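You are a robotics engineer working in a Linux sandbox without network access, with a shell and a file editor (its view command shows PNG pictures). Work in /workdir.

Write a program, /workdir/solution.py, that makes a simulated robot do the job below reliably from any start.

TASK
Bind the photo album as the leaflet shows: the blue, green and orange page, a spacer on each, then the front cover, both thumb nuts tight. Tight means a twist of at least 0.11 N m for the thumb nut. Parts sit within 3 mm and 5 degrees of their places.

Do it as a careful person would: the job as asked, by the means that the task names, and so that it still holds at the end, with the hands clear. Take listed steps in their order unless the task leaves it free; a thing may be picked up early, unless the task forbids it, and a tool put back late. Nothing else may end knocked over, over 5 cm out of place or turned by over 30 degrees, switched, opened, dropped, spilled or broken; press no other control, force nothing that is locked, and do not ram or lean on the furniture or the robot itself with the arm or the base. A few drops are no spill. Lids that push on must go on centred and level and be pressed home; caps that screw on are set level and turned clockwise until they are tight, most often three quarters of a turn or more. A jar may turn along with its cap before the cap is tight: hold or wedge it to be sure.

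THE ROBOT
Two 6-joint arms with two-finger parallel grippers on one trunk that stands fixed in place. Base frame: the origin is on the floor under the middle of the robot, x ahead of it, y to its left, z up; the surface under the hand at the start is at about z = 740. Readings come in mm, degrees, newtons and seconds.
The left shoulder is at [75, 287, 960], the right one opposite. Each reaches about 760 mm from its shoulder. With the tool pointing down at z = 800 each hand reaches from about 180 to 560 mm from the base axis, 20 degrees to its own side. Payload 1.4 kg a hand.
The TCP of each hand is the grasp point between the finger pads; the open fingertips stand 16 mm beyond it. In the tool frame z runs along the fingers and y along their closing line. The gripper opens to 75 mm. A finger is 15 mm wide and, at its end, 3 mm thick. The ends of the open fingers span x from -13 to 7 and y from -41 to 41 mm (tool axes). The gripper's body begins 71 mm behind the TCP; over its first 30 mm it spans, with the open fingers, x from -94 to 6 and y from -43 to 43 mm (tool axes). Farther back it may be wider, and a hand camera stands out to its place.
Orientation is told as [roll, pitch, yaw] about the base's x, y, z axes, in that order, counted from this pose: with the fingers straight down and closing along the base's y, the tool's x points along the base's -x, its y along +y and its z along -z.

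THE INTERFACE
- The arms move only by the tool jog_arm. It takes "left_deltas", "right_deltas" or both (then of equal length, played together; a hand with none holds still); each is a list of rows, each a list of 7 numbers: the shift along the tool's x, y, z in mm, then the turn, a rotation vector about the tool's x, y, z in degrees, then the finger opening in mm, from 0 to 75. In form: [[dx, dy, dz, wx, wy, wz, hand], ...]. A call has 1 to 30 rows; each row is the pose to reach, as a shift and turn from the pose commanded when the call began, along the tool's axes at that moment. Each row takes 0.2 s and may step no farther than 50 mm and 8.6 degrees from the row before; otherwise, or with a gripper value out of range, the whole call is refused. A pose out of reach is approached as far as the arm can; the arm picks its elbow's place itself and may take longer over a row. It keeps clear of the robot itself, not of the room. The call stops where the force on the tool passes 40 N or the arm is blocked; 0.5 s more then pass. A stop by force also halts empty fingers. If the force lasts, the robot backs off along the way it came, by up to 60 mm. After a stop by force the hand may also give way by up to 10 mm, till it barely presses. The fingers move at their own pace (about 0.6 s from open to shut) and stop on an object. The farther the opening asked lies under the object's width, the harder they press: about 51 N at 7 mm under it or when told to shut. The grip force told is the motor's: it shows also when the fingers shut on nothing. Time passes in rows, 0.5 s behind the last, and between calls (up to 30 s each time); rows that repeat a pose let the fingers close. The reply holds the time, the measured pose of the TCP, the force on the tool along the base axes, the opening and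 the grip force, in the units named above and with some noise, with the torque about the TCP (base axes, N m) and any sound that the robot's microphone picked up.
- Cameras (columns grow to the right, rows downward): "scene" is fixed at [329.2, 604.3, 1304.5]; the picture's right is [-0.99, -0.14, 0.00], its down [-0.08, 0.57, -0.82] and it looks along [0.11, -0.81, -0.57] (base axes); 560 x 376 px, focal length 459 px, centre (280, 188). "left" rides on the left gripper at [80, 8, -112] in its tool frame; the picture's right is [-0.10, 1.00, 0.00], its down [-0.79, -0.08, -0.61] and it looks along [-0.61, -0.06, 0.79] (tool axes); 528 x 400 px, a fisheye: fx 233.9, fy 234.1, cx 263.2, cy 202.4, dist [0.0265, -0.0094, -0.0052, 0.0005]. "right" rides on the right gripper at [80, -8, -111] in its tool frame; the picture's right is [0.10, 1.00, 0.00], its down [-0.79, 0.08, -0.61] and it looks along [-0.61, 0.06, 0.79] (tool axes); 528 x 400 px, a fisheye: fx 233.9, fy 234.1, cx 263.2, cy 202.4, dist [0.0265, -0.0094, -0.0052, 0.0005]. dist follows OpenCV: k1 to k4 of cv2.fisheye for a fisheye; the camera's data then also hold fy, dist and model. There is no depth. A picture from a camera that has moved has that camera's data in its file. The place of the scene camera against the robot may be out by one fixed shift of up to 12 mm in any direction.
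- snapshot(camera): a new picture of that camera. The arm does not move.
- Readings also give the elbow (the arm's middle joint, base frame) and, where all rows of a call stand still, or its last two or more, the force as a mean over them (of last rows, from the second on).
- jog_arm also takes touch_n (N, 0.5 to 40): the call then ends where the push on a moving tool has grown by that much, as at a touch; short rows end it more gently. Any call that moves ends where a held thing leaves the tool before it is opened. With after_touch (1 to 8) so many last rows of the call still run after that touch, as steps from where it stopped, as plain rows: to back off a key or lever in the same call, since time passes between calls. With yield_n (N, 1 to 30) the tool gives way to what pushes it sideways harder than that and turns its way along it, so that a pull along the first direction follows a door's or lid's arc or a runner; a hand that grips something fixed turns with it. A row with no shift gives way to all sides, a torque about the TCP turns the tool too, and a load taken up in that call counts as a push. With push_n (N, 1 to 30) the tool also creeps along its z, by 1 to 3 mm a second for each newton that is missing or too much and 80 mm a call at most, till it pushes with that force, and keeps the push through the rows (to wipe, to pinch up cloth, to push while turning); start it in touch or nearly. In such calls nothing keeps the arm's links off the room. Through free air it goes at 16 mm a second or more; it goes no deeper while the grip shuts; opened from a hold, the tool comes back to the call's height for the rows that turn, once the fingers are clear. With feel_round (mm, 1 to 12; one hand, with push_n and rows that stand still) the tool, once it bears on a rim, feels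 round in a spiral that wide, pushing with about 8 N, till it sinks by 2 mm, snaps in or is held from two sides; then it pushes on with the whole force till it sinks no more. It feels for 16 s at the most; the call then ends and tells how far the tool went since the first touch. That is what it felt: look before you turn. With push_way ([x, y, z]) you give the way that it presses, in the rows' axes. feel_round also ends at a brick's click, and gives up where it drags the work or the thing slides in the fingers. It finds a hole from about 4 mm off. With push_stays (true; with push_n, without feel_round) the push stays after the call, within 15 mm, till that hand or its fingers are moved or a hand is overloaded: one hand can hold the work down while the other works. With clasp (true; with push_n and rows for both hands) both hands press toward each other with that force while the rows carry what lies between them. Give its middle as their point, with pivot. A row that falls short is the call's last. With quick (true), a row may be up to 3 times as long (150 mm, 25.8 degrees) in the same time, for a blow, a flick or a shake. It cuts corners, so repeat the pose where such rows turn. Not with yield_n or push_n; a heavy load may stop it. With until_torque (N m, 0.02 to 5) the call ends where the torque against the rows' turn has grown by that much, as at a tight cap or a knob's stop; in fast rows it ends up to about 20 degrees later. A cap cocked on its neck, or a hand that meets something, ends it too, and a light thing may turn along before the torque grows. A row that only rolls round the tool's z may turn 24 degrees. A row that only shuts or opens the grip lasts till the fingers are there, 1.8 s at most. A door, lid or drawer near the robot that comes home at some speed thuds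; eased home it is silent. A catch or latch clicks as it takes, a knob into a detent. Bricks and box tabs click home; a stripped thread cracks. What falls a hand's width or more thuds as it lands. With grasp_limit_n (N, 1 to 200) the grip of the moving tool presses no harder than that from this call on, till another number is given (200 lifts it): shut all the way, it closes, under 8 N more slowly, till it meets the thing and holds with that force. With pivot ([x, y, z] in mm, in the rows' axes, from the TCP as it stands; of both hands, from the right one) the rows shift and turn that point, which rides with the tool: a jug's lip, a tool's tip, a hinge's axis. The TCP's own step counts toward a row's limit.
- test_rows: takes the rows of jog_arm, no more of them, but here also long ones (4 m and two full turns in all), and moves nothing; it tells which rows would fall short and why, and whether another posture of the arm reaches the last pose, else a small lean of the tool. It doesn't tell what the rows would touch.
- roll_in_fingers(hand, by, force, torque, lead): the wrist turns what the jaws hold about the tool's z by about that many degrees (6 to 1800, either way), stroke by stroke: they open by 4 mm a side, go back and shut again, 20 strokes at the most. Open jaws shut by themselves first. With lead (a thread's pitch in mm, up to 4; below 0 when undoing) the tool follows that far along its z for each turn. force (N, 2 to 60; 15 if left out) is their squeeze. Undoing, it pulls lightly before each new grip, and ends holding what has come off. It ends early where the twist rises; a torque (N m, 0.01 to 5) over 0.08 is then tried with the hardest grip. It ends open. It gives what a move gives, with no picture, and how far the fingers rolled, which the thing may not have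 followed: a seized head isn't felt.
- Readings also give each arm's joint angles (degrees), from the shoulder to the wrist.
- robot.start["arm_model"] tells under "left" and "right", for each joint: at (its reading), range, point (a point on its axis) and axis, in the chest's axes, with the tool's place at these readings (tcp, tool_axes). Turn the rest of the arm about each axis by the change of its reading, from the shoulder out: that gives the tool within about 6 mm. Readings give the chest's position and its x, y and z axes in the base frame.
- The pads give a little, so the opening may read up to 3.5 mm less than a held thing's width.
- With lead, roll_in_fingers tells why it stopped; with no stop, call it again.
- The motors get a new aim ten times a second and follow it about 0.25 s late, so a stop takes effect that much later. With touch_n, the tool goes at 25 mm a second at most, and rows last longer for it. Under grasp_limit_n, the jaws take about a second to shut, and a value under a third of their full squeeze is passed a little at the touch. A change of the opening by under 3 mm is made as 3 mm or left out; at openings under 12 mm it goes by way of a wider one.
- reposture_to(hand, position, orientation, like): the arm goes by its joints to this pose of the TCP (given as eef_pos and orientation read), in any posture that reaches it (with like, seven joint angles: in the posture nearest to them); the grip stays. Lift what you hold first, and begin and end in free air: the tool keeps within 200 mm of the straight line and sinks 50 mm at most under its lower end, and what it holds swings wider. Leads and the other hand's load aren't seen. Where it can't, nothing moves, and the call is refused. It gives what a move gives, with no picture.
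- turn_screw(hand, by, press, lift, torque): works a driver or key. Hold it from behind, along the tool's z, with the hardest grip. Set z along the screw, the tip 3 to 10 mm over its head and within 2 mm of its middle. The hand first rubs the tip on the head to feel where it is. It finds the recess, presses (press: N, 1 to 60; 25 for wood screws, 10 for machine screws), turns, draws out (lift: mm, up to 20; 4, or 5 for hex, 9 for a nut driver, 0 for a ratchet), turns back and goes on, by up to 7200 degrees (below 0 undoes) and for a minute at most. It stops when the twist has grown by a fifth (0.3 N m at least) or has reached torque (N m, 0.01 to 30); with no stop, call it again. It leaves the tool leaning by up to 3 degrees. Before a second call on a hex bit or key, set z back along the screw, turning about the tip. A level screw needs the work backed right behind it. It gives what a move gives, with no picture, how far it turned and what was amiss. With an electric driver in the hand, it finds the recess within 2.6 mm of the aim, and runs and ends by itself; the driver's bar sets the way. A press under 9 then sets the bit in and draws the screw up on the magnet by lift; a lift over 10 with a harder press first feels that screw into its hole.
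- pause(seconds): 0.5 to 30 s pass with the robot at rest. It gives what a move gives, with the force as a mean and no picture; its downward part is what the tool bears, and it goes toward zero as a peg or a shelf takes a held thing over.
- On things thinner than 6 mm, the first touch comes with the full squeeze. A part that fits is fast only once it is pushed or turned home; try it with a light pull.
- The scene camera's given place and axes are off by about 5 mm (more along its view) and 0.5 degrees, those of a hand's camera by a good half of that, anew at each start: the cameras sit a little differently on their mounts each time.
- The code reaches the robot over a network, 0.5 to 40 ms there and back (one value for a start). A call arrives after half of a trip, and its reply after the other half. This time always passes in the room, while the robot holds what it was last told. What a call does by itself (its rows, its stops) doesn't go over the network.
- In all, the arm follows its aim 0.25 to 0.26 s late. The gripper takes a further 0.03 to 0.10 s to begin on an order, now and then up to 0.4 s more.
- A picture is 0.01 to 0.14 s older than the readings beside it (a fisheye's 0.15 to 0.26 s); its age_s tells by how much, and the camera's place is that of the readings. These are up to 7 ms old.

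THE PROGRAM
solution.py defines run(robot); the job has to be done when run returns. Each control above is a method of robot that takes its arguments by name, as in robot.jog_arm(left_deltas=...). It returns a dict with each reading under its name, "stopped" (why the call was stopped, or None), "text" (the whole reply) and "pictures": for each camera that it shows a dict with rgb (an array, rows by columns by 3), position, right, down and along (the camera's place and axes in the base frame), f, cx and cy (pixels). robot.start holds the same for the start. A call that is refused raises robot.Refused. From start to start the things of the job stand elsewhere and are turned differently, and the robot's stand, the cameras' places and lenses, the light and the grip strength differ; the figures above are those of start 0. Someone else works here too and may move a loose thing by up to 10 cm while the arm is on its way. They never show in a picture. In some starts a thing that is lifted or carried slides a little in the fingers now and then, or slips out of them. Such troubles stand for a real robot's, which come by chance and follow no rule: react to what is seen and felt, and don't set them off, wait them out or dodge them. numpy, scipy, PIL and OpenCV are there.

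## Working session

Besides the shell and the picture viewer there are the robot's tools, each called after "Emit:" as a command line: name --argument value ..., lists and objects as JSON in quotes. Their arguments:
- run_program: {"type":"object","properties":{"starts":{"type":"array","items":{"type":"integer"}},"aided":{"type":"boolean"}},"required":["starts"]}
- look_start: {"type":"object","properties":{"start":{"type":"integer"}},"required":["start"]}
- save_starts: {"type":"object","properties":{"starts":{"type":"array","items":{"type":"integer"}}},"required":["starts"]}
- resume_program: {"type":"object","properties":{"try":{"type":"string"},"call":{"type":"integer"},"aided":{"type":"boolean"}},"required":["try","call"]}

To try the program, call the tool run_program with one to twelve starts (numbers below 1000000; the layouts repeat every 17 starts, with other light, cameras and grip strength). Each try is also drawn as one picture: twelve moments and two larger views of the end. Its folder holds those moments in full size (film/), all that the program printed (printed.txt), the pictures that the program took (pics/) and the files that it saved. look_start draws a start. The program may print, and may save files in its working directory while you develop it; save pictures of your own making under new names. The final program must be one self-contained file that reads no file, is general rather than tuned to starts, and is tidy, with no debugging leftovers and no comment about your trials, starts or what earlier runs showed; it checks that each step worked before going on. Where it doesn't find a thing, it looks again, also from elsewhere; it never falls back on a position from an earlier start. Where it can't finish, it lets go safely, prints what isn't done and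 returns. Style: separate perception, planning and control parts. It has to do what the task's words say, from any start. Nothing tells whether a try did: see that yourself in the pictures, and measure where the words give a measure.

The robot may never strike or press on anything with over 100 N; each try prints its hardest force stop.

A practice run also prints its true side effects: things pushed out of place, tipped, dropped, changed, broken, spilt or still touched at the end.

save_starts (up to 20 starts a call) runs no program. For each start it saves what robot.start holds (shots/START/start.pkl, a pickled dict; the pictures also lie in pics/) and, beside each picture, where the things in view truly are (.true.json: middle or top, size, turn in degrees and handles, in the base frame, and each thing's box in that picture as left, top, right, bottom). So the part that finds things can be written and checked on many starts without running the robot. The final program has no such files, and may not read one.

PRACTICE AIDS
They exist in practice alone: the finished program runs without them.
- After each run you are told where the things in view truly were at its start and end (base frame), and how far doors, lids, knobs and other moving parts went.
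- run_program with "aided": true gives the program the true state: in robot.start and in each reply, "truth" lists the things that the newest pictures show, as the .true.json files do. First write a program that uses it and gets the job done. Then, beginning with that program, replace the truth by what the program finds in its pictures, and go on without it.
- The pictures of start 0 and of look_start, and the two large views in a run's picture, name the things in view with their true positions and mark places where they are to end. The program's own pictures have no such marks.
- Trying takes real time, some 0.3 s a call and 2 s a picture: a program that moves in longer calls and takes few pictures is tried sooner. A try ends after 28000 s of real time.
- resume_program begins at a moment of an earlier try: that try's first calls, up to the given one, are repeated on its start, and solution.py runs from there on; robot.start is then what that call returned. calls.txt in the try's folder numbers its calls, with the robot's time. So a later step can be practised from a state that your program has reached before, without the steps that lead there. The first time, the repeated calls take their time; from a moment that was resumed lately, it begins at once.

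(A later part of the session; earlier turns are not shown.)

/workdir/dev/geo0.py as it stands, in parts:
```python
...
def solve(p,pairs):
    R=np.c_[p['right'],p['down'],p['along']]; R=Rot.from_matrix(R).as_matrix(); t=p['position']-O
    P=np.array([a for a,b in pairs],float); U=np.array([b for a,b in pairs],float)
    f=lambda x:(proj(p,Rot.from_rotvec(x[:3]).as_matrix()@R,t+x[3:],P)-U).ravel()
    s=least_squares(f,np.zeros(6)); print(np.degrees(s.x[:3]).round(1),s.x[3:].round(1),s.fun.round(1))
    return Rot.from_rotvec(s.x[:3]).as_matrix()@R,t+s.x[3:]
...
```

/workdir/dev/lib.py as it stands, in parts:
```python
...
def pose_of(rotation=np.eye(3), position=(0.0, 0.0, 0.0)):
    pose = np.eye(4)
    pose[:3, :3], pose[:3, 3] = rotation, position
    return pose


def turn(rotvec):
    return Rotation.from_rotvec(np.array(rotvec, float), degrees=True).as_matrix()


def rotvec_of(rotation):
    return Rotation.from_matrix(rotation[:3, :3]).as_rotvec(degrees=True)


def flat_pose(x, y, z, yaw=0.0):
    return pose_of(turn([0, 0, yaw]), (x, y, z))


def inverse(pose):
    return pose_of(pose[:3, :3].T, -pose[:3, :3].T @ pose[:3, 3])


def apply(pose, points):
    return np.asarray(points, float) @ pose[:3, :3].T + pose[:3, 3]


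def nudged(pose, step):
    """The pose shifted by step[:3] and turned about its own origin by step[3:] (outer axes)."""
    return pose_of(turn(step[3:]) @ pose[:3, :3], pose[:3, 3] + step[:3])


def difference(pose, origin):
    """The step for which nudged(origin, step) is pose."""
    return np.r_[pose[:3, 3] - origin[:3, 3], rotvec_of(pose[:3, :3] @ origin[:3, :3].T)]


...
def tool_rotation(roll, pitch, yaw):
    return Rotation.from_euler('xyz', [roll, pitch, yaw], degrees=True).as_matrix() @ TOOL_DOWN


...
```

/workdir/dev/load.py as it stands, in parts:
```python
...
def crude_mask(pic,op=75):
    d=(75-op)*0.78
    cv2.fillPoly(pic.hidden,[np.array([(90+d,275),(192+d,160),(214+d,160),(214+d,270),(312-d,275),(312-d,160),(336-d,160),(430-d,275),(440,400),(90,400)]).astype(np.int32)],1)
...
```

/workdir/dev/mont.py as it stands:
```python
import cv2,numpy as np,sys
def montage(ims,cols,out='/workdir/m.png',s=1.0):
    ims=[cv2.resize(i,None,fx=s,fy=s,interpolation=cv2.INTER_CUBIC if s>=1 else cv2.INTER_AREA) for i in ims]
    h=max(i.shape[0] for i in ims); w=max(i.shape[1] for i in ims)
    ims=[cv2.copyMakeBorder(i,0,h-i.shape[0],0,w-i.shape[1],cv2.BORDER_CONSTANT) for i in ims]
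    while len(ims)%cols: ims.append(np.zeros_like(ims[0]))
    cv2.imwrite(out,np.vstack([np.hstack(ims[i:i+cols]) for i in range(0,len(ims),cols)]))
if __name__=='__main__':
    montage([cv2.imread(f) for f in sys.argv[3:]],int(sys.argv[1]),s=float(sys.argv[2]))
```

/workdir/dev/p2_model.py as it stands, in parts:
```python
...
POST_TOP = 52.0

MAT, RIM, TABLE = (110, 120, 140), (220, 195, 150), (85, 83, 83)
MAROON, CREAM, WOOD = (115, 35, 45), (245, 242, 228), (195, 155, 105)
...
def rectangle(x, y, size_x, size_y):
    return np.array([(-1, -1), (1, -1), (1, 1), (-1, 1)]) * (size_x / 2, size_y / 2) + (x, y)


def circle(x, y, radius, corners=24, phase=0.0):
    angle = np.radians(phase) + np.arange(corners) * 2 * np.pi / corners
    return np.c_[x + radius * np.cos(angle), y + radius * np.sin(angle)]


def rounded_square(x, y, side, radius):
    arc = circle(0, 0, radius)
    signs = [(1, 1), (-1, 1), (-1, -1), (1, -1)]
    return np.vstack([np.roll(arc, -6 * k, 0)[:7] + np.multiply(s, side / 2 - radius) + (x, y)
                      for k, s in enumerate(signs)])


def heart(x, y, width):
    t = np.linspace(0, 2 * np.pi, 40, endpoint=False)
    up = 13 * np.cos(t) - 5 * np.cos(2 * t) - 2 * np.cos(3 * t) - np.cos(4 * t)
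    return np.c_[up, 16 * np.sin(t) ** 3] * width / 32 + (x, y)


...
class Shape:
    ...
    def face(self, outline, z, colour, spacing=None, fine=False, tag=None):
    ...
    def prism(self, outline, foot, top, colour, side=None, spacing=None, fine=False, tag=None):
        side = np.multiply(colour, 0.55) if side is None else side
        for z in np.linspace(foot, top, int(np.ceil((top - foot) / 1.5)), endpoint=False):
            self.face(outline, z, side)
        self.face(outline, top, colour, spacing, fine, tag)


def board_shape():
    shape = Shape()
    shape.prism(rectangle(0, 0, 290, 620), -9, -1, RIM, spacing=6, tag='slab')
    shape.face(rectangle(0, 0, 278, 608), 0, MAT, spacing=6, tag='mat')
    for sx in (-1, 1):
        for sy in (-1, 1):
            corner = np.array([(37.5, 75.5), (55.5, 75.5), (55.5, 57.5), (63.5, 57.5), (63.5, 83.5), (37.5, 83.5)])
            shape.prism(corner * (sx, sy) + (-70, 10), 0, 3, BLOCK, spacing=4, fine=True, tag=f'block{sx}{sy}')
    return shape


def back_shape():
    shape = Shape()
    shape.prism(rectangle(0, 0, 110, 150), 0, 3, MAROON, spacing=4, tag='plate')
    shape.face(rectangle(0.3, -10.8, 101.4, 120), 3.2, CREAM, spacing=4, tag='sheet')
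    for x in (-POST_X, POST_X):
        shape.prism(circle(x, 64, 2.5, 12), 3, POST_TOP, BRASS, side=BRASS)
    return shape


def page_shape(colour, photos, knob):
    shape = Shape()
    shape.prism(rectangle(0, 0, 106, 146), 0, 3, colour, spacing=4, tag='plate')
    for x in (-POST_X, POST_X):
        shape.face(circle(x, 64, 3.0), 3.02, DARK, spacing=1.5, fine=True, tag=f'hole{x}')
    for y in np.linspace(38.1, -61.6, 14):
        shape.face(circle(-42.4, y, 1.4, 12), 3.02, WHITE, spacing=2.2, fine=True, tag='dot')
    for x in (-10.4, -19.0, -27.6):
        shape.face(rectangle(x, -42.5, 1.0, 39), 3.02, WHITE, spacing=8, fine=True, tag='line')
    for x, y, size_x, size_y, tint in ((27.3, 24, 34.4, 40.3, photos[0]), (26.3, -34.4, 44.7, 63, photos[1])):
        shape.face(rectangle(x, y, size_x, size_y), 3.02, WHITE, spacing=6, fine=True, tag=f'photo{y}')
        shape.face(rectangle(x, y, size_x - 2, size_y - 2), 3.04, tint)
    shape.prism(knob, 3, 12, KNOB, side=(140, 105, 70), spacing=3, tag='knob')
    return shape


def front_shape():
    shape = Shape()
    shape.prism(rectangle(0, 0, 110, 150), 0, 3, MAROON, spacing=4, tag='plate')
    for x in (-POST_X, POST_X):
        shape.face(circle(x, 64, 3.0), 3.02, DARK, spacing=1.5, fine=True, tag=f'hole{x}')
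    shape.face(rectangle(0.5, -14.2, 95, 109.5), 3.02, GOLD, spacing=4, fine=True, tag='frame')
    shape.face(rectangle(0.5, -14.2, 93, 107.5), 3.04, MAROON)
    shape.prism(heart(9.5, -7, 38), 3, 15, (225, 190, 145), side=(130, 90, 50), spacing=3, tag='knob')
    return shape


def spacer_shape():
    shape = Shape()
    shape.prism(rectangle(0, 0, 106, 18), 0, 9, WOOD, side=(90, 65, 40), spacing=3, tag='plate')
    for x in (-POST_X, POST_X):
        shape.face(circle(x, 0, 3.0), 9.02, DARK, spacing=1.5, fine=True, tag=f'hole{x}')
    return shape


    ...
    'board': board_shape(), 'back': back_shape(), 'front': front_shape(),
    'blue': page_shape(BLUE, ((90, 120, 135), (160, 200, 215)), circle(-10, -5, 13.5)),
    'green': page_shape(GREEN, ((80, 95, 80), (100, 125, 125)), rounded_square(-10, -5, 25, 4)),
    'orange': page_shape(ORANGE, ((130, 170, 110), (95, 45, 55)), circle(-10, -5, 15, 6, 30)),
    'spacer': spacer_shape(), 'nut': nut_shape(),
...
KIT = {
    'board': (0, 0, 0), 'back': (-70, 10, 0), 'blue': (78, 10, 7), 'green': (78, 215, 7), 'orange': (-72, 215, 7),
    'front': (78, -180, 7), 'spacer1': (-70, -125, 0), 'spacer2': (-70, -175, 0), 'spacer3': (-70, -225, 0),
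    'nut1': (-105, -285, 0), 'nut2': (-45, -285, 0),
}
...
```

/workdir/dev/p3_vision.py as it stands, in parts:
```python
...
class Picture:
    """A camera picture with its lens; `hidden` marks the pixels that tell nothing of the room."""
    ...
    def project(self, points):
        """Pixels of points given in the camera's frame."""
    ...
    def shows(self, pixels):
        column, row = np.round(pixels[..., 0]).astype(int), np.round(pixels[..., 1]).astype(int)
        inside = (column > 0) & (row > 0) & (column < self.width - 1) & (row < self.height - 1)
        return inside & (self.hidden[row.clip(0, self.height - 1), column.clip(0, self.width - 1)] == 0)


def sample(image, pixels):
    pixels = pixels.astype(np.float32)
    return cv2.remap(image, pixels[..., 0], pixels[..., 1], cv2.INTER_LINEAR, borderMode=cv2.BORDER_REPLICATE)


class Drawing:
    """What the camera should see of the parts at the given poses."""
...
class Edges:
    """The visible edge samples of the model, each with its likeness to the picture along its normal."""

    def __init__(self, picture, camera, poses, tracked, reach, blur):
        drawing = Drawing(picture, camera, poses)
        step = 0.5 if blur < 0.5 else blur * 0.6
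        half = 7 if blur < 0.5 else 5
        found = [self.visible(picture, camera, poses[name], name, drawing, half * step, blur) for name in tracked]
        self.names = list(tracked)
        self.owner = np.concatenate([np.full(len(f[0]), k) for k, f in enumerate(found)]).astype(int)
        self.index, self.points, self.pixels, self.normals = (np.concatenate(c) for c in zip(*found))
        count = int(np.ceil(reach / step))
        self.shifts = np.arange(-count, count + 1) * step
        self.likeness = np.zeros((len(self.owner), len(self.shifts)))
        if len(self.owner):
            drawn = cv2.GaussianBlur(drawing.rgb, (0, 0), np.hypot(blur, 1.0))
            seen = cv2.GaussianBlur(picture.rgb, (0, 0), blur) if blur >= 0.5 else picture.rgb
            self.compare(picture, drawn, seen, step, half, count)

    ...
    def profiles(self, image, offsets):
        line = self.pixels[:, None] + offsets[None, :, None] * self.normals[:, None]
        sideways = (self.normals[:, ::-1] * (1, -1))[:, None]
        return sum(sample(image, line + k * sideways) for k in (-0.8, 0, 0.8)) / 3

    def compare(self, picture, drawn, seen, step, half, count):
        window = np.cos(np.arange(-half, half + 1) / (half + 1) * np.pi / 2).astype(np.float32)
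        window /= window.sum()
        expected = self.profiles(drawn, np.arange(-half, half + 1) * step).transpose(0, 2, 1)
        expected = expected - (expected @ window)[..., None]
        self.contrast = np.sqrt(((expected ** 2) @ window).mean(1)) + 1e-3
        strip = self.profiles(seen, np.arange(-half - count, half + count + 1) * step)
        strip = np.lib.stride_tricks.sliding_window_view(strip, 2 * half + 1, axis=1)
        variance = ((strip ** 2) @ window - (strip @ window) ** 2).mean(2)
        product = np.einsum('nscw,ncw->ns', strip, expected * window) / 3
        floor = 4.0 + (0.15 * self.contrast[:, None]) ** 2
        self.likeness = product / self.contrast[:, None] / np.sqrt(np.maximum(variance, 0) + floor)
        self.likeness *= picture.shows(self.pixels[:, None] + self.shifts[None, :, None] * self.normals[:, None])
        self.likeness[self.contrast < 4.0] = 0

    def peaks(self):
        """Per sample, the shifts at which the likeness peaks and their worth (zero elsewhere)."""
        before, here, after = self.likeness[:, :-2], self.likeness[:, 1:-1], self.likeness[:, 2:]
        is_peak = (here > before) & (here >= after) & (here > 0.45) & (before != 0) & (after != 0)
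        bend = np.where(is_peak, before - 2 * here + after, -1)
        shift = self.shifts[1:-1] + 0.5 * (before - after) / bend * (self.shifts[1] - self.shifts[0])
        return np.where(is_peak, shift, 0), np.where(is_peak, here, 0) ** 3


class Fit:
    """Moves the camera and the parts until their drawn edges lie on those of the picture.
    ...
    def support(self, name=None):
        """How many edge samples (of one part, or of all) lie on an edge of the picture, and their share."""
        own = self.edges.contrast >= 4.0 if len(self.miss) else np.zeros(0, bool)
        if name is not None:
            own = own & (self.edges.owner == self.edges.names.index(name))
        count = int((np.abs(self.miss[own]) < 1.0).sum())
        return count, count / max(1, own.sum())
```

View /workdir/m.png

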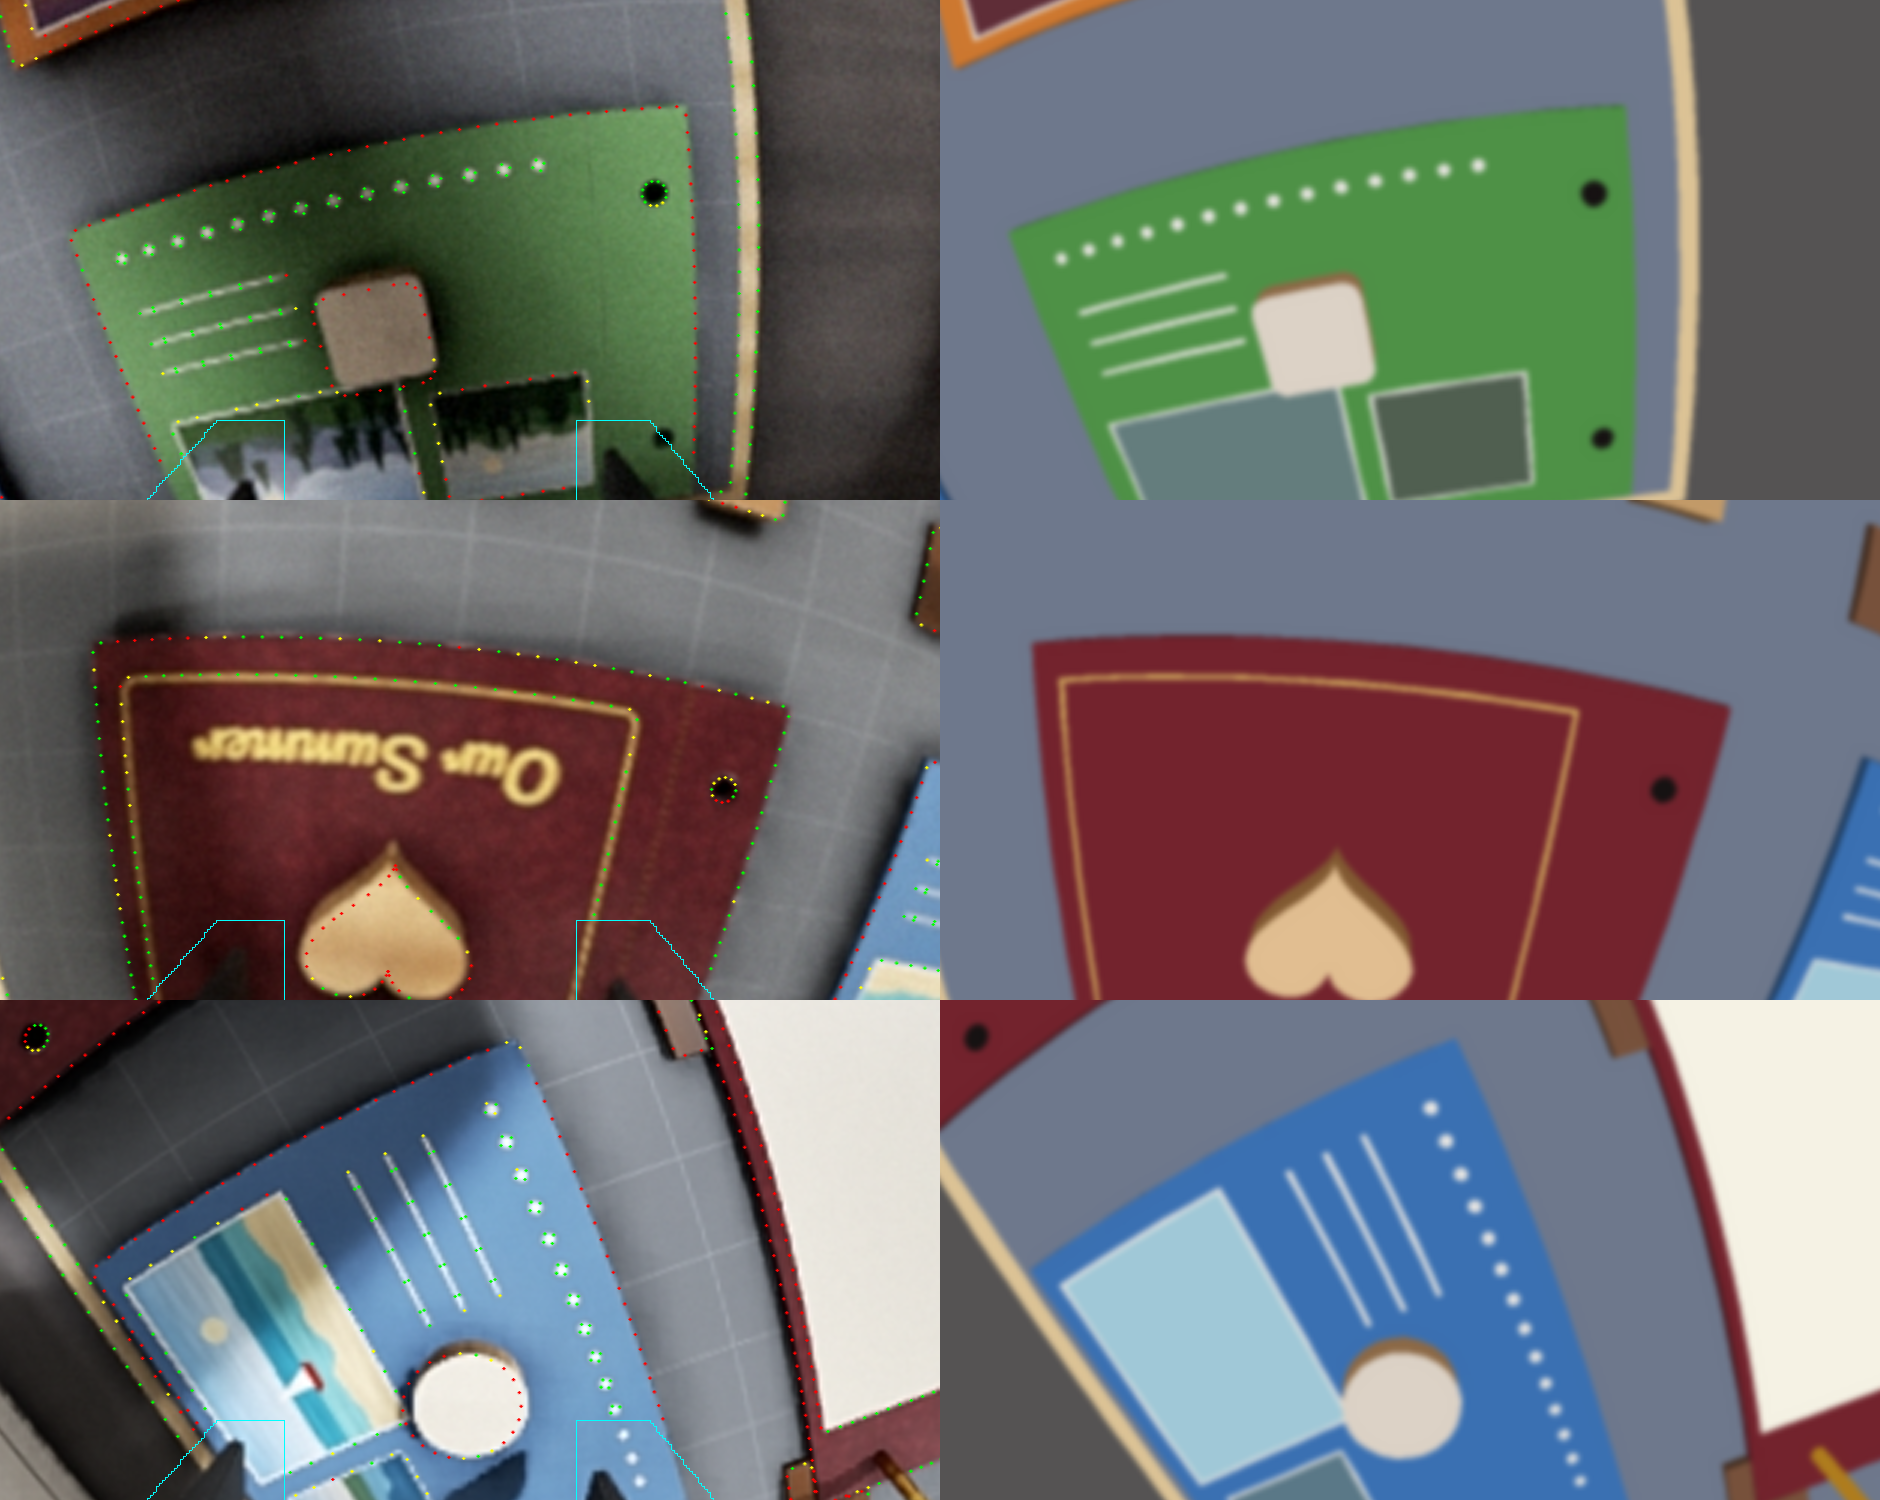

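```bash
cd /workdir; python3 - <<'E'
s=open('dev/p3_vision.py').read()
a=s.index("    def compare(self"); b=s.index("    def peaks(self")
s=s[:a]+'''    def compare(self, picture, drawn, seen, step, half, count):
        """Likeness goes by the profile's form alone; belief by its colours, with much room for shadows."""
        window = np.cos(np.arange(-half, half + 1) / (half + 1) * np.pi / 2).astype(np.float32)
        window /= window.sum()
        expected = self.profiles(drawn, np.arange(-half, half + 1) * step).transpose(0, 2, 1)
        level = expected @ window
        root = np.sqrt(window)
        left, size, form = np.linalg.svd((expected - level[..., None]) * root, full_matrices=False)
        self.contrast = size[:, 0] / np.sqrt(3)
        strip = self.profiles(seen, np.arange(-half - count, half + count + 1) * step)
        strip = np.lib.stride_tricks.sliding_window_view(strip, 2 * half + 1, axis=1)
        mean = strip @ window
        variance = np.maximum((strip ** 2) @ window - mean ** 2, 0).mean(2)
        amount = np.einsum('nscw,nw->nsc', strip, form[:, 0] * root)
        floor = 2.0 + (0.15 * self.contrast[:, None]) ** 2
        self.likeness = np.sqrt((amount ** 2).mean(2) / (variance + floor))
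        self.likeness *= picture.shows(self.pixels[:, None] + self.shifts[None, :, None] * self.normals[:, None])
        self.likeness[self.contrast < self.FAINTEST] = 0
        wanted = (left[:, :, 0] * size[:, :1] / (level + 15))[:, None]
        odd = amount / (mean + 15) - wanted
        strength = np.abs(wanted).max(2)
        self.belief = np.exp(-0.5 * (odd.mean(2) / np.minimum(0.3, 0.015 + 2.0 * strength)) ** 2
                             - 0.5 * (odd.std(2) / (0.025 + 0.6 * wanted.std(2))) ** 2)

'''+s[b:]
s=s.replace("""self.likeness = np.zeros((len(self.owner), len(self.shifts)))
""","""self.likeness = self.belief = np.zeros((len(self.owner), len(self.shifts)))
        self.contrast = np.zeros(len(self.owner))
""")
s=s.replace("(here > 0.45) & (before != 0) & (after != 0)","(here > 0.55) & (before != 0) & (after != 0)\n        is_peak &= self.belief[:, 1:-1] > 0.08")
s=s.replace("np.where(is_peak, here, 0) ** 3","np.where(is_peak, here, 0) ** 4 * self.belief[:, 1:-1]")
s=s.replace('''along its normal."""

    def __init__(self, picture, camera, poses, tracked''','''along its normal."""
    FAINTEST = 2.0

    def __init__(self, picture, camera, poses, tracked''')
s=s.replace("own = self.edges.contrast >= 4.0 if len(self.miss) else np.zeros(0, bool)","own = self.edges.contrast >= 8.0")
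open('dev/p3_vision.py','w').write(s)
s=open('dev/p2_model.py').read()
s=s.replace("np.multiply(colour, 0.55)","np.multiply(colour, 0.75)")
s=s.replace("circle(-10, -5, 13.5)","circle(-12, -4, 13)").replace("rounded_square(-10, -5, 25, 4)","rounded_square(-12, -4, 24.5, 4)").replace("circle(-10, -5, 15, 6, 30)","circle(-12, -4, 15, 6, 30)")
s=s.replace("circle(-42.4, y, 1.4, 12)","circle(-42.55, y + 0.08, 1.4, 12)").replace("(-10.4, -19.0, -27.6)","(-10.6, -19.2, -27.8)").replace("-42.5, 1.0, 39","-42.4, 1.0, 38.5")
s=s.replace("(27.3, 24, 34.4, 40.3,","(26.5, 24, 34.2, 40.1,").replace("(26.3, -34.4, 44.7, 63,","(26, -34.2, 44.2, 62.3,")
s=s.replace("shape.prism(rectangle(0, 0, 110, 150), 0, 3, MAROON","shape.prism(rectangle(0, 0, 110, 150), 0, 4, MAROON")
s=s.replace("rectangle(0.3, -10.8, 101.4, 120), 3.2","rectangle(0, -11, 100.6, 118.8), 4.02").replace("2.5, 12), 3, POST_TOP","2.5, 12), 4, POST_TOP")
a=s.index("def front_shape"); b=s.index("def spacer_shape")
t=s[a:b].replace("3.02","4.02").replace("3.04","4.04").replace("rectangle(0.5, -14.2, 95, 109.5)","rectangle(0, -13.7, 93, 108.5)").replace("rectangle(0.5, -14.2, 93, 107.5)","rectangle(0, -13.7, 91, 106.5)").replace("heart(9.5, -7, 38), 3,","heart(8.5, -8, 38), 4,")
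s=s[:a]+t+s[b:]
open('dev/p2_model.py','w').write(s)
E
python3 dev/ba.py lens
cat > dev/t5.py <<'E'
from load import *
D=pickle.load(open('/workdir/dev/D.pkl','rb'))
res=0.4; box=(-145,145,-310,310); acc=0; wt=0
for d in D:
    if 'side' in d['tag']: continue
    pic=Picture(d['p']); crude_mask(pic,d['r'][d['c']+'_opening'])
    poses={n:d['B']@flat_pose(*v) for n,v in KIT.items()}
    dr=Drawing(pic,d['cam'],poses).rgb
    ok=cv2.erode(((np.abs(dr-MAT).sum(2)<2)&(pic.hidden==0)).astype(np.uint8),np.ones((7,7)))
    g=np.log(pic.rgb.mean(2)+15); g=np.clip(g-cv2.GaussianBlur(g,(0,0),3),-.1,.1)
    X,Y=np.meshgrid(np.arange(box[1],box[0],-res),np.arange(box[3],box[2],-res),indexing='ij')
    P=apply(inverse(d['cam'])@d['B'],np.stack([X,Y,X*0],-1)); u=pic.project(P)
    w=sample(ok.astype(np.float32),u)*pic.shows(u)/np.linalg.norm(P,axis=2)**4
    acc=acc+w*sample(g,u); wt=wt+w
m=acc/(wt+1e-14)
from scipy.signal import find_peaks
for ax,c in ((1,X[:,0]),(0,Y[0])):
    p=acc.sum(ax)/(wt.sum(ax)+1e-14); k=find_peaks(p,height=0.006,distance=30)[0]
    pos=c[k]-res*0.5*(p[k-1]-p[k+1])/(p[k-1]-2*p[k]+p[k+1]); print(pos,p[k].mean())
cv2.imwrite('/workdir/m.png',cv2.resize(np.clip(128+m*2500,0,255).astype(np.uint8),None,fx=.7,fy=.7,interpolation=cv2.INTER_AREA))
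E
python3 dev/t5.py
```

```text
back   plate       [ 0.14  0.13 -0.48 -0.09 -0.09] sd 0.02 5276 in 0.72 none 0.02
back   sheet       [-0.05  0.02 -0.06 -0.1  -0.17] sd 0.02 4388 in 0.99 none 0.01
blue   knob        [-0.06  0.06 -0.27  0.15  0.16] sd 0.04 765 in 0.98 none 0.0
board  block       [ 0.09  0.17 -0.29  0.1   0.12] sd 0.03 3426 in 0.66 none 0.02
board  mat         [ 0.09  0.    0.   -0.09 -0.05] sd 0.02 6786 in 0.94 none 0.01
board  slab        [ 0.   -0.1   0.12 -0.24 -0.05] sd 0.02 8439 in 0.95 none 0.01
front  frame       [-0.18  0.14  0.33 -0.13 -0.11] sd 0.03 1789 in 0.99 none 0.0
front  hole-33.0   [-0.14  0.    0.02 -0.02 -0.  ] sd 0.04 502 in 0.95 none 0.01
front  hole33.0    [-0.06 -0.06  0.03  0.1   0.02] sd 0.06 414 in 0.95 none 0.0
front  knob        [ 0.09  0.05 -0.02  0.34 -0.08] sd 0.04 1451 in 0.84 none 0.09
front  plate       [ 0.16  0.12 -0.34 -0.19 -0.25] sd 0.03 4940 in 0.53 none 0.17
green  knob        [ 0.02  0.08 -0.3  -0.05 -0.09] sd 0.03 1044 in 0.99 none 0.0
lens   19left      [ 0.31 -0.05  0.18 -0.23  0.  ] sd 0.4 1 in 1.0 none 0.0
lens   19right     [ 0.13  0.89  0.06 -0.06  0.  ] sd 0.4 1 in 1.0 none 0.0
lens   2left       [ 0.25  0.04  0.19 -0.18  0.  ] sd 0.4 1 in 1.0 none 0.0
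lens   2right      [ 0.13  0.58  0.01 -0.05  0.  ] sd 0.4 1 in 1.0 none 0.0
lens   36left      [ 0.32 -0.1   0.02 -0.24  0.  ] sd 0.4 1 in 1.0 none 0.0
lens   36right     [ 0.15  0.48 -0.05 -0.09  0.  ] sd 0.4 1 in 1.0 none 0.0
lens   53left      [ 0.28  0.14  0.21 -0.19  0.  ] sd 0.4 1 in 1.0 none 0.0
lens   53right     [ 0.18  0.62 -0.   -0.09  0.  ] sd 0.4 1 in 1.0 none 0.0
nut    hole        [-0.01  0.02  0.01 -0.11 -0.15] sd 0.05 725 in 0.74 none 0.19
nut    plate       [ 0.04 -0.04 -0.27 -0.29 -0.29] sd 0.04 1423 in 0.81 none 0.06
orange knob        [-0.02  0.07 -0.22 -0.29 -0.32] sd 0.03 1320 in 0.96 none 0.0
page   dot         [-0.03  0.06  0.19 -0.03 -0.03] sd 0.02 6785 in 0.96 none 0.03
page   hole-33.0   [-0.1   0.07 -0.09 -0.03 -0.01] sd 0.03 1363 in 0.96 none 0.03
page   hole33.0    [-0.01  0.06 -0.05 -0.02 -0.02] sd 0.03 1408 in 0.95 none 0.03
page   line        [-0.    0.12  0.16 -0.   -0.11] sd 0.03 3929 in 0.95 none 0.03
page   photo-34.2  [-0.04  0.18  0.19 -0.16 -0.2 ] sd 0.03 2130 in 0.85 none 0.03
page   photo24     [-0.01  0.09  0.12  0.11 -0.07] sd 0.04 1549 in 0.7 none 0.12
page   plate       [-0.01  0.05  0.12 -0.26 -0.22] sd 0.02 13949 in 0.74 none 0.07
spacer hole-33.0   [-0.07 -0.   -0.21 -0.07 -0.05] sd 0.03 1327 in 0.96 none 0.04
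spacer hole33.0    [-0.05 -0.02 -0.18 -0.04 -0.03] sd 0.03 1441 in 0.95 none 0.04
spacer plate       [ 0.02  0.01 -0.31 -0.17 -0.07] sd 0.02 9790 in 0.98 none 0.0
[ 127.37  113.97  101.76   88.99   76.15   50.55   38.16   18.49   -0.11  -25.65  -37.83  -50.69  -76.24 -101.81 -127.38] 0.03255933733518205
[ 292.34  279.53  253.95  240.71  228.9   215.84  203.44  190.17  177.73  152.44  138.46  101.88   86.19   64.15   50.75   25.31   -0.3   -25.21  -37.73  -50.65  -65.29
 -101.61 -126.63 -152.33 -165.29 -177.77 -190.89 -203.44 -228.77 -254.43 -279.57] 0.03431171138250346
```

View /workdir/m.png

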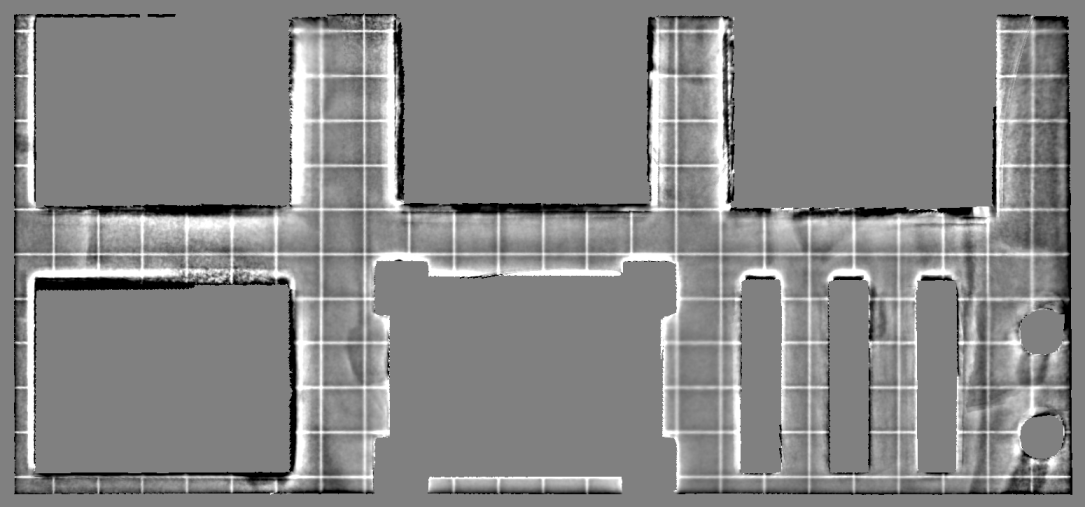

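```bash
cd /workdir; python3 - <<'E'
s=open('dev/p2_model.py').read()
s=s.replace("""    for sx in (-1, 1):
        for sy""","""    for k in range(-5, 6):
        shape.face(rectangle(25.4 * k, 0, 0.6, 606), 0.01, GRID, spacing=16, fine=True, tag='gridx')
    for k in range(-11, 12):
        shape.face(rectangle(0, 25.4 * k, 276, 0.6), 0.01, GRID, spacing=16, fine=True, tag='gridy')
    for sx in (-1, 1):
        for sy""")
s=s.replace("MAT, RIM, TABLE = (110, 120, 140), (220, 195, 150), (85, 83, 83)","MAT, GRID, RIM, TABLE = (112, 118, 132), (134, 140, 152), (220, 195, 150), (85, 83, 83)")
open('dev/p2_model.py','w').write(s)
E
python3 dev/ba.py | grep -E "board|back|spacer"; cat > dev/t6.py <<'E'
from load import *
D=pickle.load(open('/workdir/dev/D.pkl','rb'))
ims=[]
for s,c in ((36,'left'),(53,'right')):
  for tag in ('fing75','fing20'):
    d=[d for d in D if d['s']==s and d['c']==c and d['tag']==tag][0]
    a=(255*(d['p']['rgb'][...,::-1]/255.)**0.55).astype(np.uint8)[150:330,100:430]
    ims.append(a); print(d['r'][c+'_opening'])
    tool=pose_of(tool_rotation(*d['r'][c+'_orientation']),d['r'][c+'_eef_pos'])
    print(inverse(tool)@Picture(d['p']).told_pose) if tag=='fing75' else 0
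montage(ims,2,s=3)
E
python3 dev/t6.py
```

```text
back   plate       [ 0.14  0.14 -0.52 -0.12 -0.1 ] sd 0.02 5275 in 0.73 none 0.02
back   sheet       [-0.05  0.05 -0.1  -0.11 -0.16] sd 0.02 4388 in 0.99 none 0.01
board  block       [ 0.08  0.18 -0.31  0.08  0.13] sd 0.03 3431 in 0.65 none 0.02
board  gridx       [ 0.03  0.07 -0.02 -0.   -0.04] sd 0.03 11417 in 0.53 none 0.37
board  gridy       [ 0.09  0.02 -0.14 -0.02 -0.02] sd 0.02 9404 in 0.49 none 0.46
board  mat         [ 0.1   0.02  0.   -0.09 -0.1 ] sd 0.02 6669 in 0.95 none 0.01
board  slab        [ 0.01 -0.09  0.09 -0.25 -0.06] sd 0.02 8432 in 0.95 none 0.01
spacer hole-33.0   [-0.05  0.01 -0.25 -0.07 -0.05] sd 0.03 1327 in 0.95 none 0.05
spacer hole33.0    [-0.03 -0.02 -0.22 -0.04 -0.03] sd 0.03 1440 in 0.95 none 0.05
spacer plate       [ 0.03  0.02 -0.34 -0.15 -0.07] sd 0.02 9789 in 0.99 none 0.0
75.0
[[  -0.1    -0.79   -0.61   81.75]
 [   1.     -0.08   -0.06    8.44]
 [  -0.     -0.61    0.79 -111.5 ]
 [   0.      0.      0.      1.  ]]
20.0
75.0
[[   0.1    -0.79   -0.61   80.18]
 [   1.      0.08    0.06   -7.88]
 [   0.     -0.61    0.79 -111.49]
 [   0.      0.      0.      1.  ]]
20.0
```

View /workdir/m.png

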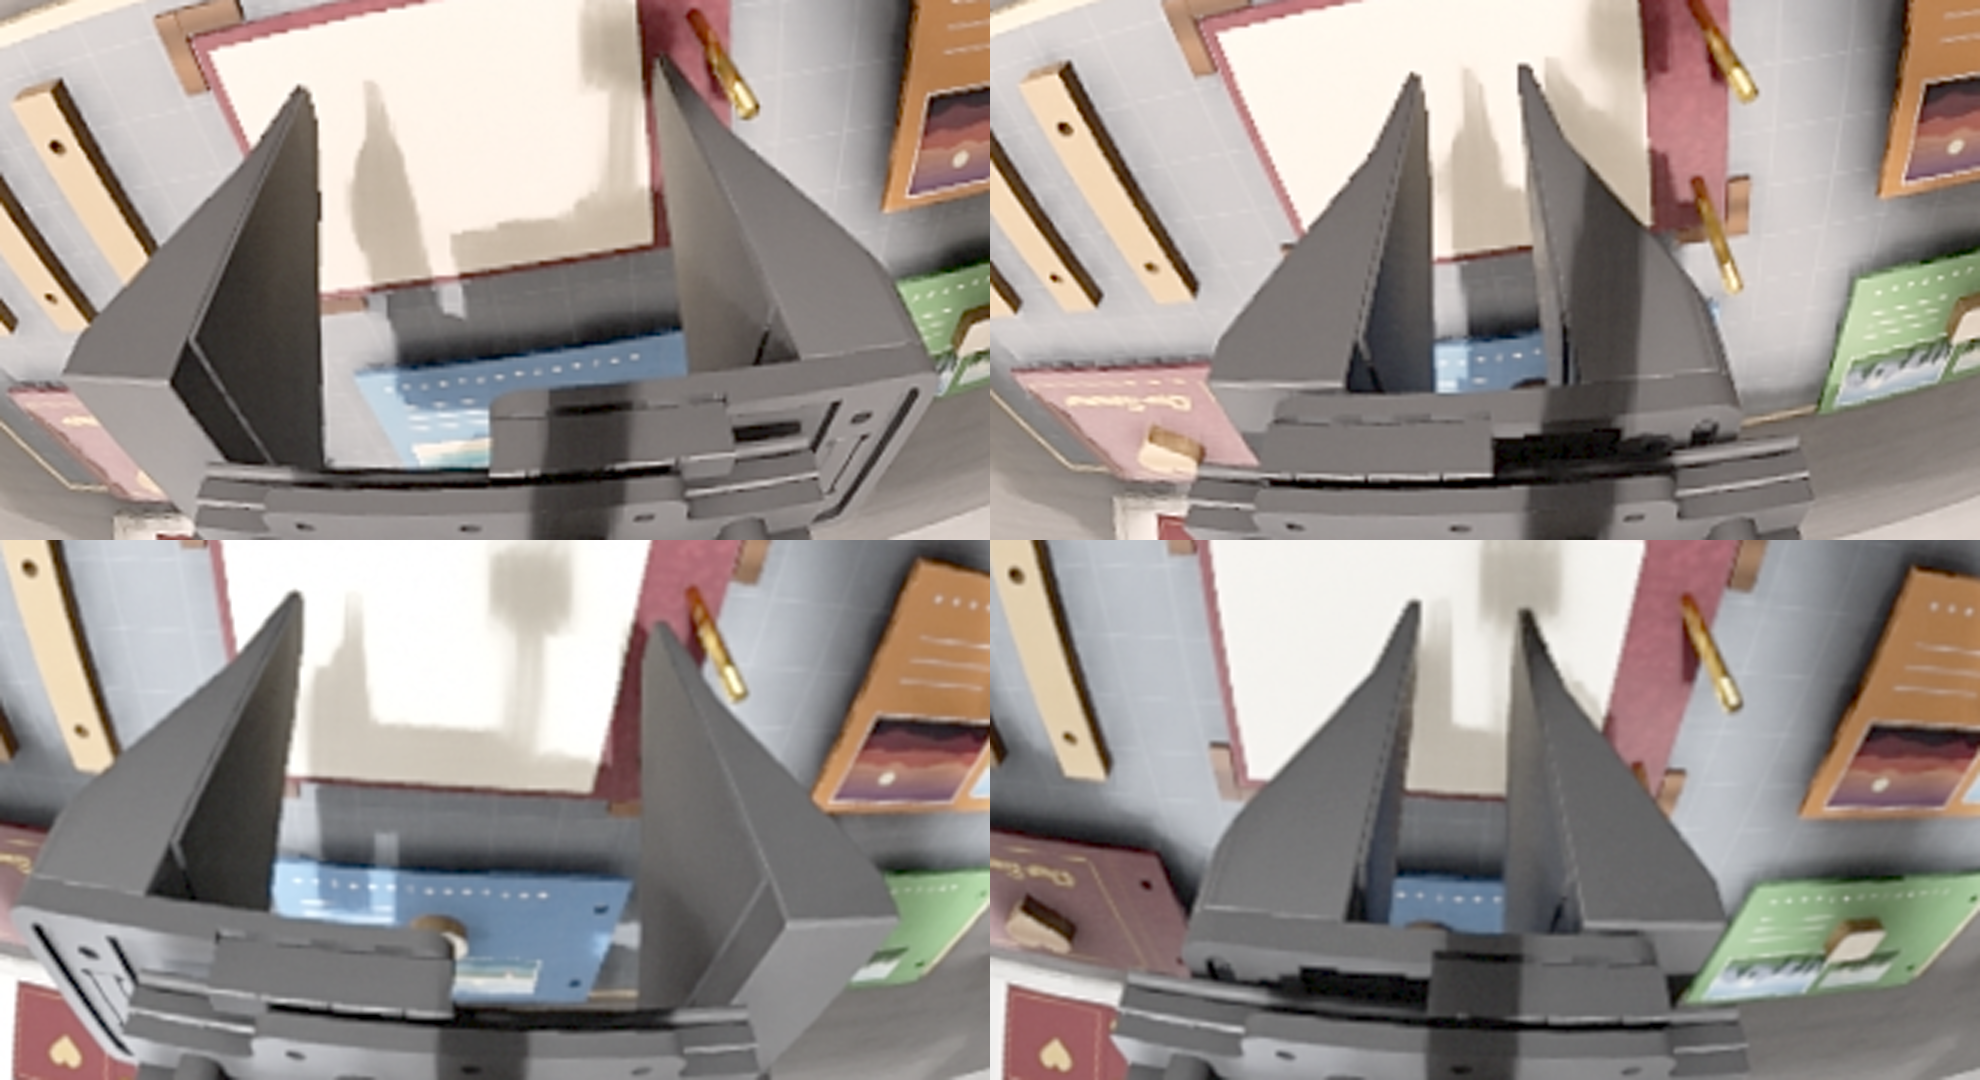

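```bash
cd /workdir; cat > dev/fing.py <<'E'
from load import *
from scipy.optimize import least_squares
D=pickle.load(open('/workdir/dev/D.pkl','rb'))
def told_mount(d,c):
    tool=pose_of(tool_rotation(*d['r'][c+'_orientation']),d['r'][c+'_eef_pos'])
    return inverse(tool)@Picture(d['p']).told_pose
G={}
for d in D:
    if d['tag'].startswith('fing'): G.setdefault((d['s'],d['c']),[]).append((Picture(d['p']),d['r'][d['c']+'_opening'],told_mount(d,d['c'])))
for s in range(17):
    S=pickle.load(open(f'/workdir/shots/{s}/start.pkl','rb'))
    if s==2: continue
    for c in('left','right'): G[(s,c)]=[(Picture(S['pictures'][c]),S[c+'_opening'],told_mount(dict(r=S,p=S['pictures'][c]),c))]
for c in('left','right'):
    M=[v[0][2] for k,v in G.items() if k[1]==c]; dd=np.array([difference(m,M[0]) for m in M]); m=nudged(M[0],dd.mean(0)); print(c,m[:3,3],rotvec_of(m),dd.std(0))
def back(pic,mount,px,axis,val):
    f=lambda v:pic.project(apply(inverse(mount),np.insert(v,axis,val)))-px
    return np.insert(least_squares(f,[0,0.]).x,axis,val)
pic,op,m=G[(36,'left')][0]
cv=lambda x,y:np.array([(x+.5)/3-.5+100,(y+.5)/3-.5+150])
for q in ((303,87),(316,110),(321,200),(324,450)): print('in',back(pic,m,cv(*q),1,-37.5))
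for q in ((660,57),(655,80),(662,180),(686,360)): print('in',back(pic,m,cv(*q),1,37.5))
for q in ((296,90),(245,180),(85,338),(64,374)): print('out',back(pic,m,cv(*q),0,6.5))
for q in ((666,58),(730,135),(890,270),(935,360)): print('out',back(pic,m,cv(*q),0,6.5))
pickle.dump(G,open('/workdir/dev/G.pkl','wb'))
E
python3 dev/fing.py
```

```text
left [  80.2     8.34 -111.47] [-28.44 -31.4   91.77] [1.23 0.71 0.18 0.06 0.04 0.05]
right [  79.94   -7.88 -111.41] [-30.56 -27.75  81.1 ] [0.24 0.28 0.15 0.05 0.05 0.03]
in [ 10.49 -37.5    9.92]
in [  2.1  -37.5   13.77]
in [-12.74 -37.5    0.86]
in [-42.36 -37.5  -43.08]
in [ 6.38 37.5  16.88]
in [-1.92 37.5  21.  ]
in [-20.48  37.5    8.22]
in [-39.19  37.5  -27.92]
out [  6.5  -41.48  15.75]
out [  6.5  -44.59 -14.81]
out [  6.5  -63.21 -52.27]
out [  6.5  -64.19 -59.5 ]
out [ 6.5  38.64 16.09]
out [  6.5   44.66 -12.49]
out [  6.5   60.81 -48.43]
out [  6.5   60.91 -65.38]
```

```bash
cd /workdir; cat > dev/fing2.py <<'E'
from load import *
from scipy.optimize import least_squares
G=pickle.load(open('/workdir/dev/G.pkl','rb'))
NOM={'left':pose_of(turn([-28.44,-31.4,91.77]),(80,8,-111.5)),'right':pose_of(turn([-30.56,-27.75,81.1]),(80,-8,-111.5))}
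inner=np.array([(5,0,16),(0,0,15.5),(-6,0,10),(-13,0,1),(-26,0,-19),(-40,0,-40.)])
outer=np.array([(6.5,2.5,15.5),(6.5,4,5),(6.5,7,-12),(6.5,15,-31),(6.5,23,-48.)])
keys=list(G)
def unpack(x):
    a=inner.copy(); b=outer.copy()
    a[:,0]+=x[0:6]; a[:,2]+=x[6:12]; a[:,1]+=x[12]+x[13]*a[:,2]/50
    b[:,1]+=x[14:19]; b[:,0]+=x[19]+x[20]*b[:,2]/50
    return a,b,{k:nudged(NOM[k[1]],x[21+6*i:27+6*i]) for i,k in enumerate(keys)}
def pts(a,b,op):
    P=[];T=[];S=[]
    for line,sg,n in((a,1,(2,3,4,8,8)),(b,-1,(5,6,8,8))):
        for side in(1,-1):
            l=line*(1,side,1)+(0,side*op/2,0)
            for p,q,m in zip(l,l[1:],n):
                t=(np.arange(m)+.5)/m; P.append(p+np.outer(t,q-p)); T.append(np.tile((q-p)*sg*side,(m,1)))
    return np.vstack(P),np.vstack(T)
x=np.zeros(21+6*len(keys))
prior=np.r_[[3]*6,.5,.01,.5,.01,.01,.01,1,1,[3]*5,1,2,np.tile([2,2,2,.3,.3,.3],len(keys))]
for reach in(8,5,3,2,2):
    a,b,M=unpack(x); obs=[]
    for k in keys:
        for pic,op,_ in G[k]:
            if op<10: continue
            P,T=pts(a,b,op); u=pic.project(apply(inverse(M[k]),P)); t=pic.project(apply(inverse(M[k]),P+.01*T))-u
            n=t[:,::-1]*(1,-1); n/=np.linalg.norm(n,axis=1,keepdims=True)
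            s=np.arange(-reach-1,reach+1.01,.25); g=cv2.GaussianBlur(pic.rgb.max(2),(0,0),.7)
            pr=sample(g,u[:,None]+s[None,:,None]*n[:,None]); dd=pr[:,8:]-pr[:,:-8]; sc=dd*(pr[:,:-8]<110)
            j=sc.argmax(1); r=np.arange(len(j)); ok=(sc[r,j]>20)&(j>0)&(j<sc.shape[1]-1)
            obs.append((k,pic,op,u+s[4:-4][j][:,None]*n,n,ok*np.minimum(1,sc[r,j]/60)))
    def res(x):
        a,b,M=unpack(x); out=[x/prior*.7]; c={}
        for k,pic,op,u,n,w in obs:
            if op not in c: c[op]=pts(a,b,op)[0]
            out.append(((pic.project(apply(inverse(M[k]),c[op]))-u)*n).sum(1)*w)
        return np.concatenate(out)
    for it in range(3):
        r=res(x); J=np.zeros((len(r),len(x)))
        for i in range(21): e=np.zeros(len(x)); e[i]=1e-3; J[:,i]=(res(x+e)-r)/1e-3
        own=np.r_[np.full(21,-1),np.repeat(np.arange(len(keys)),6),np.concatenate([np.full(len(o[3]),keys.index(o[0])) for o in obs])]
        for i in range(6):
            e=np.zeros(len(x)); e[21+i::6]=1e-3; dv=(res(x+e)-r)/1e-3; m=own>=0; J[m,21+6*own[m]+i]=dv[m]
        w=1/(1+(r/(reach/3))**2); w[:len(x)]=1
        x=x-np.linalg.solve(J.T@(J*w[:,None]),J.T@(w*r))
    rr=r[len(x):]; print(reach,(rr!=0).mean(),np.median(np.abs(rr[rr!=0])))
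a,b,M=unpack(x); print(a,b)
dd=x[21:].reshape(-1,6); print(dd[:8]); print(dd.mean(0),dd.std(0))
for c in('left','right'): print(c,dd[[k[1]==c for k in keys]].mean(0))
ims=[]
for k in((36,'left'),(53,'right')):
    for pic,op,_ in G[k][0:3:2]:
        im=cv2.resize(pic.rgb[...,::-1].astype(np.uint8),None,fx=3,fy=3,interpolation=cv2.INTER_CUBIC)
        for u in pic.project(apply(inverse(M[k]),pts(a,b,op)[0])): cv2.circle(im,tuple(np.round(((u+.5)*3-.5)*16).astype(int)),16,(0,255,0),-1,cv2.LINE_AA,4)
        ims.append(im[450:900,360:1260])
montage(ims,2)
E
python3 dev/fing2.py
```

```text
8 0.12688873626373626 1.3464068290113658
5 0.13770604395604397 0.7761797831845455
3 0.13203983516483517 0.5388799363231537
2 0.10714285714285714 0.31766896515562976
2 0.10164835164835165 0.28211405387877536
[[  5.     3.04  15.97]
 [ -1.85   2.98  15.5 ]
 [ -7.53   2.27  10.05]
 [-19.05   1.09   1.  ]
 [-33.47  -1.52 -19.  ]
 [-36.37  -4.25 -40.  ]] [[  2.51   0.47  15.5 ]
 [  3.77  -2.05   5.  ]
 [  5.82  12.59 -12.  ]
 [  8.11  18.33 -31.  ]
 [ 10.15  23.29 -48.  ]]
[[ 0.91  0.64 -0.18 -0.06  0.07  0.02]
 [ 2.11  0.34  1.   -0.01  0.06  0.05]
 [ 0.09  0.79  4.58 -0.09  0.2   0.03]
 [ 0.57 -1.81 -1.37  0.1   0.05  0.13]
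 [ 1.63 -0.74 -0.63 -0.03  0.1   0.1 ]
 [ 0.25  1.64 -0.54 -0.09 -0.01  0.07]
 [-2.76 -1.91 -4.17 -0.01 -0.2   0.19]
 [ 1.31  1.3   0.08 -0.14  0.07  0.1 ]]
[ 0.36  0.37 -0.5  -0.02  0.   -0.01] [1.74 1.49 1.91 0.09 0.08 0.09]
left [ 0.2   0.14 -0.22  0.01 -0.   -0.  ]
right [ 0.52  0.59 -0.77 -0.04  0.   -0.01]
```

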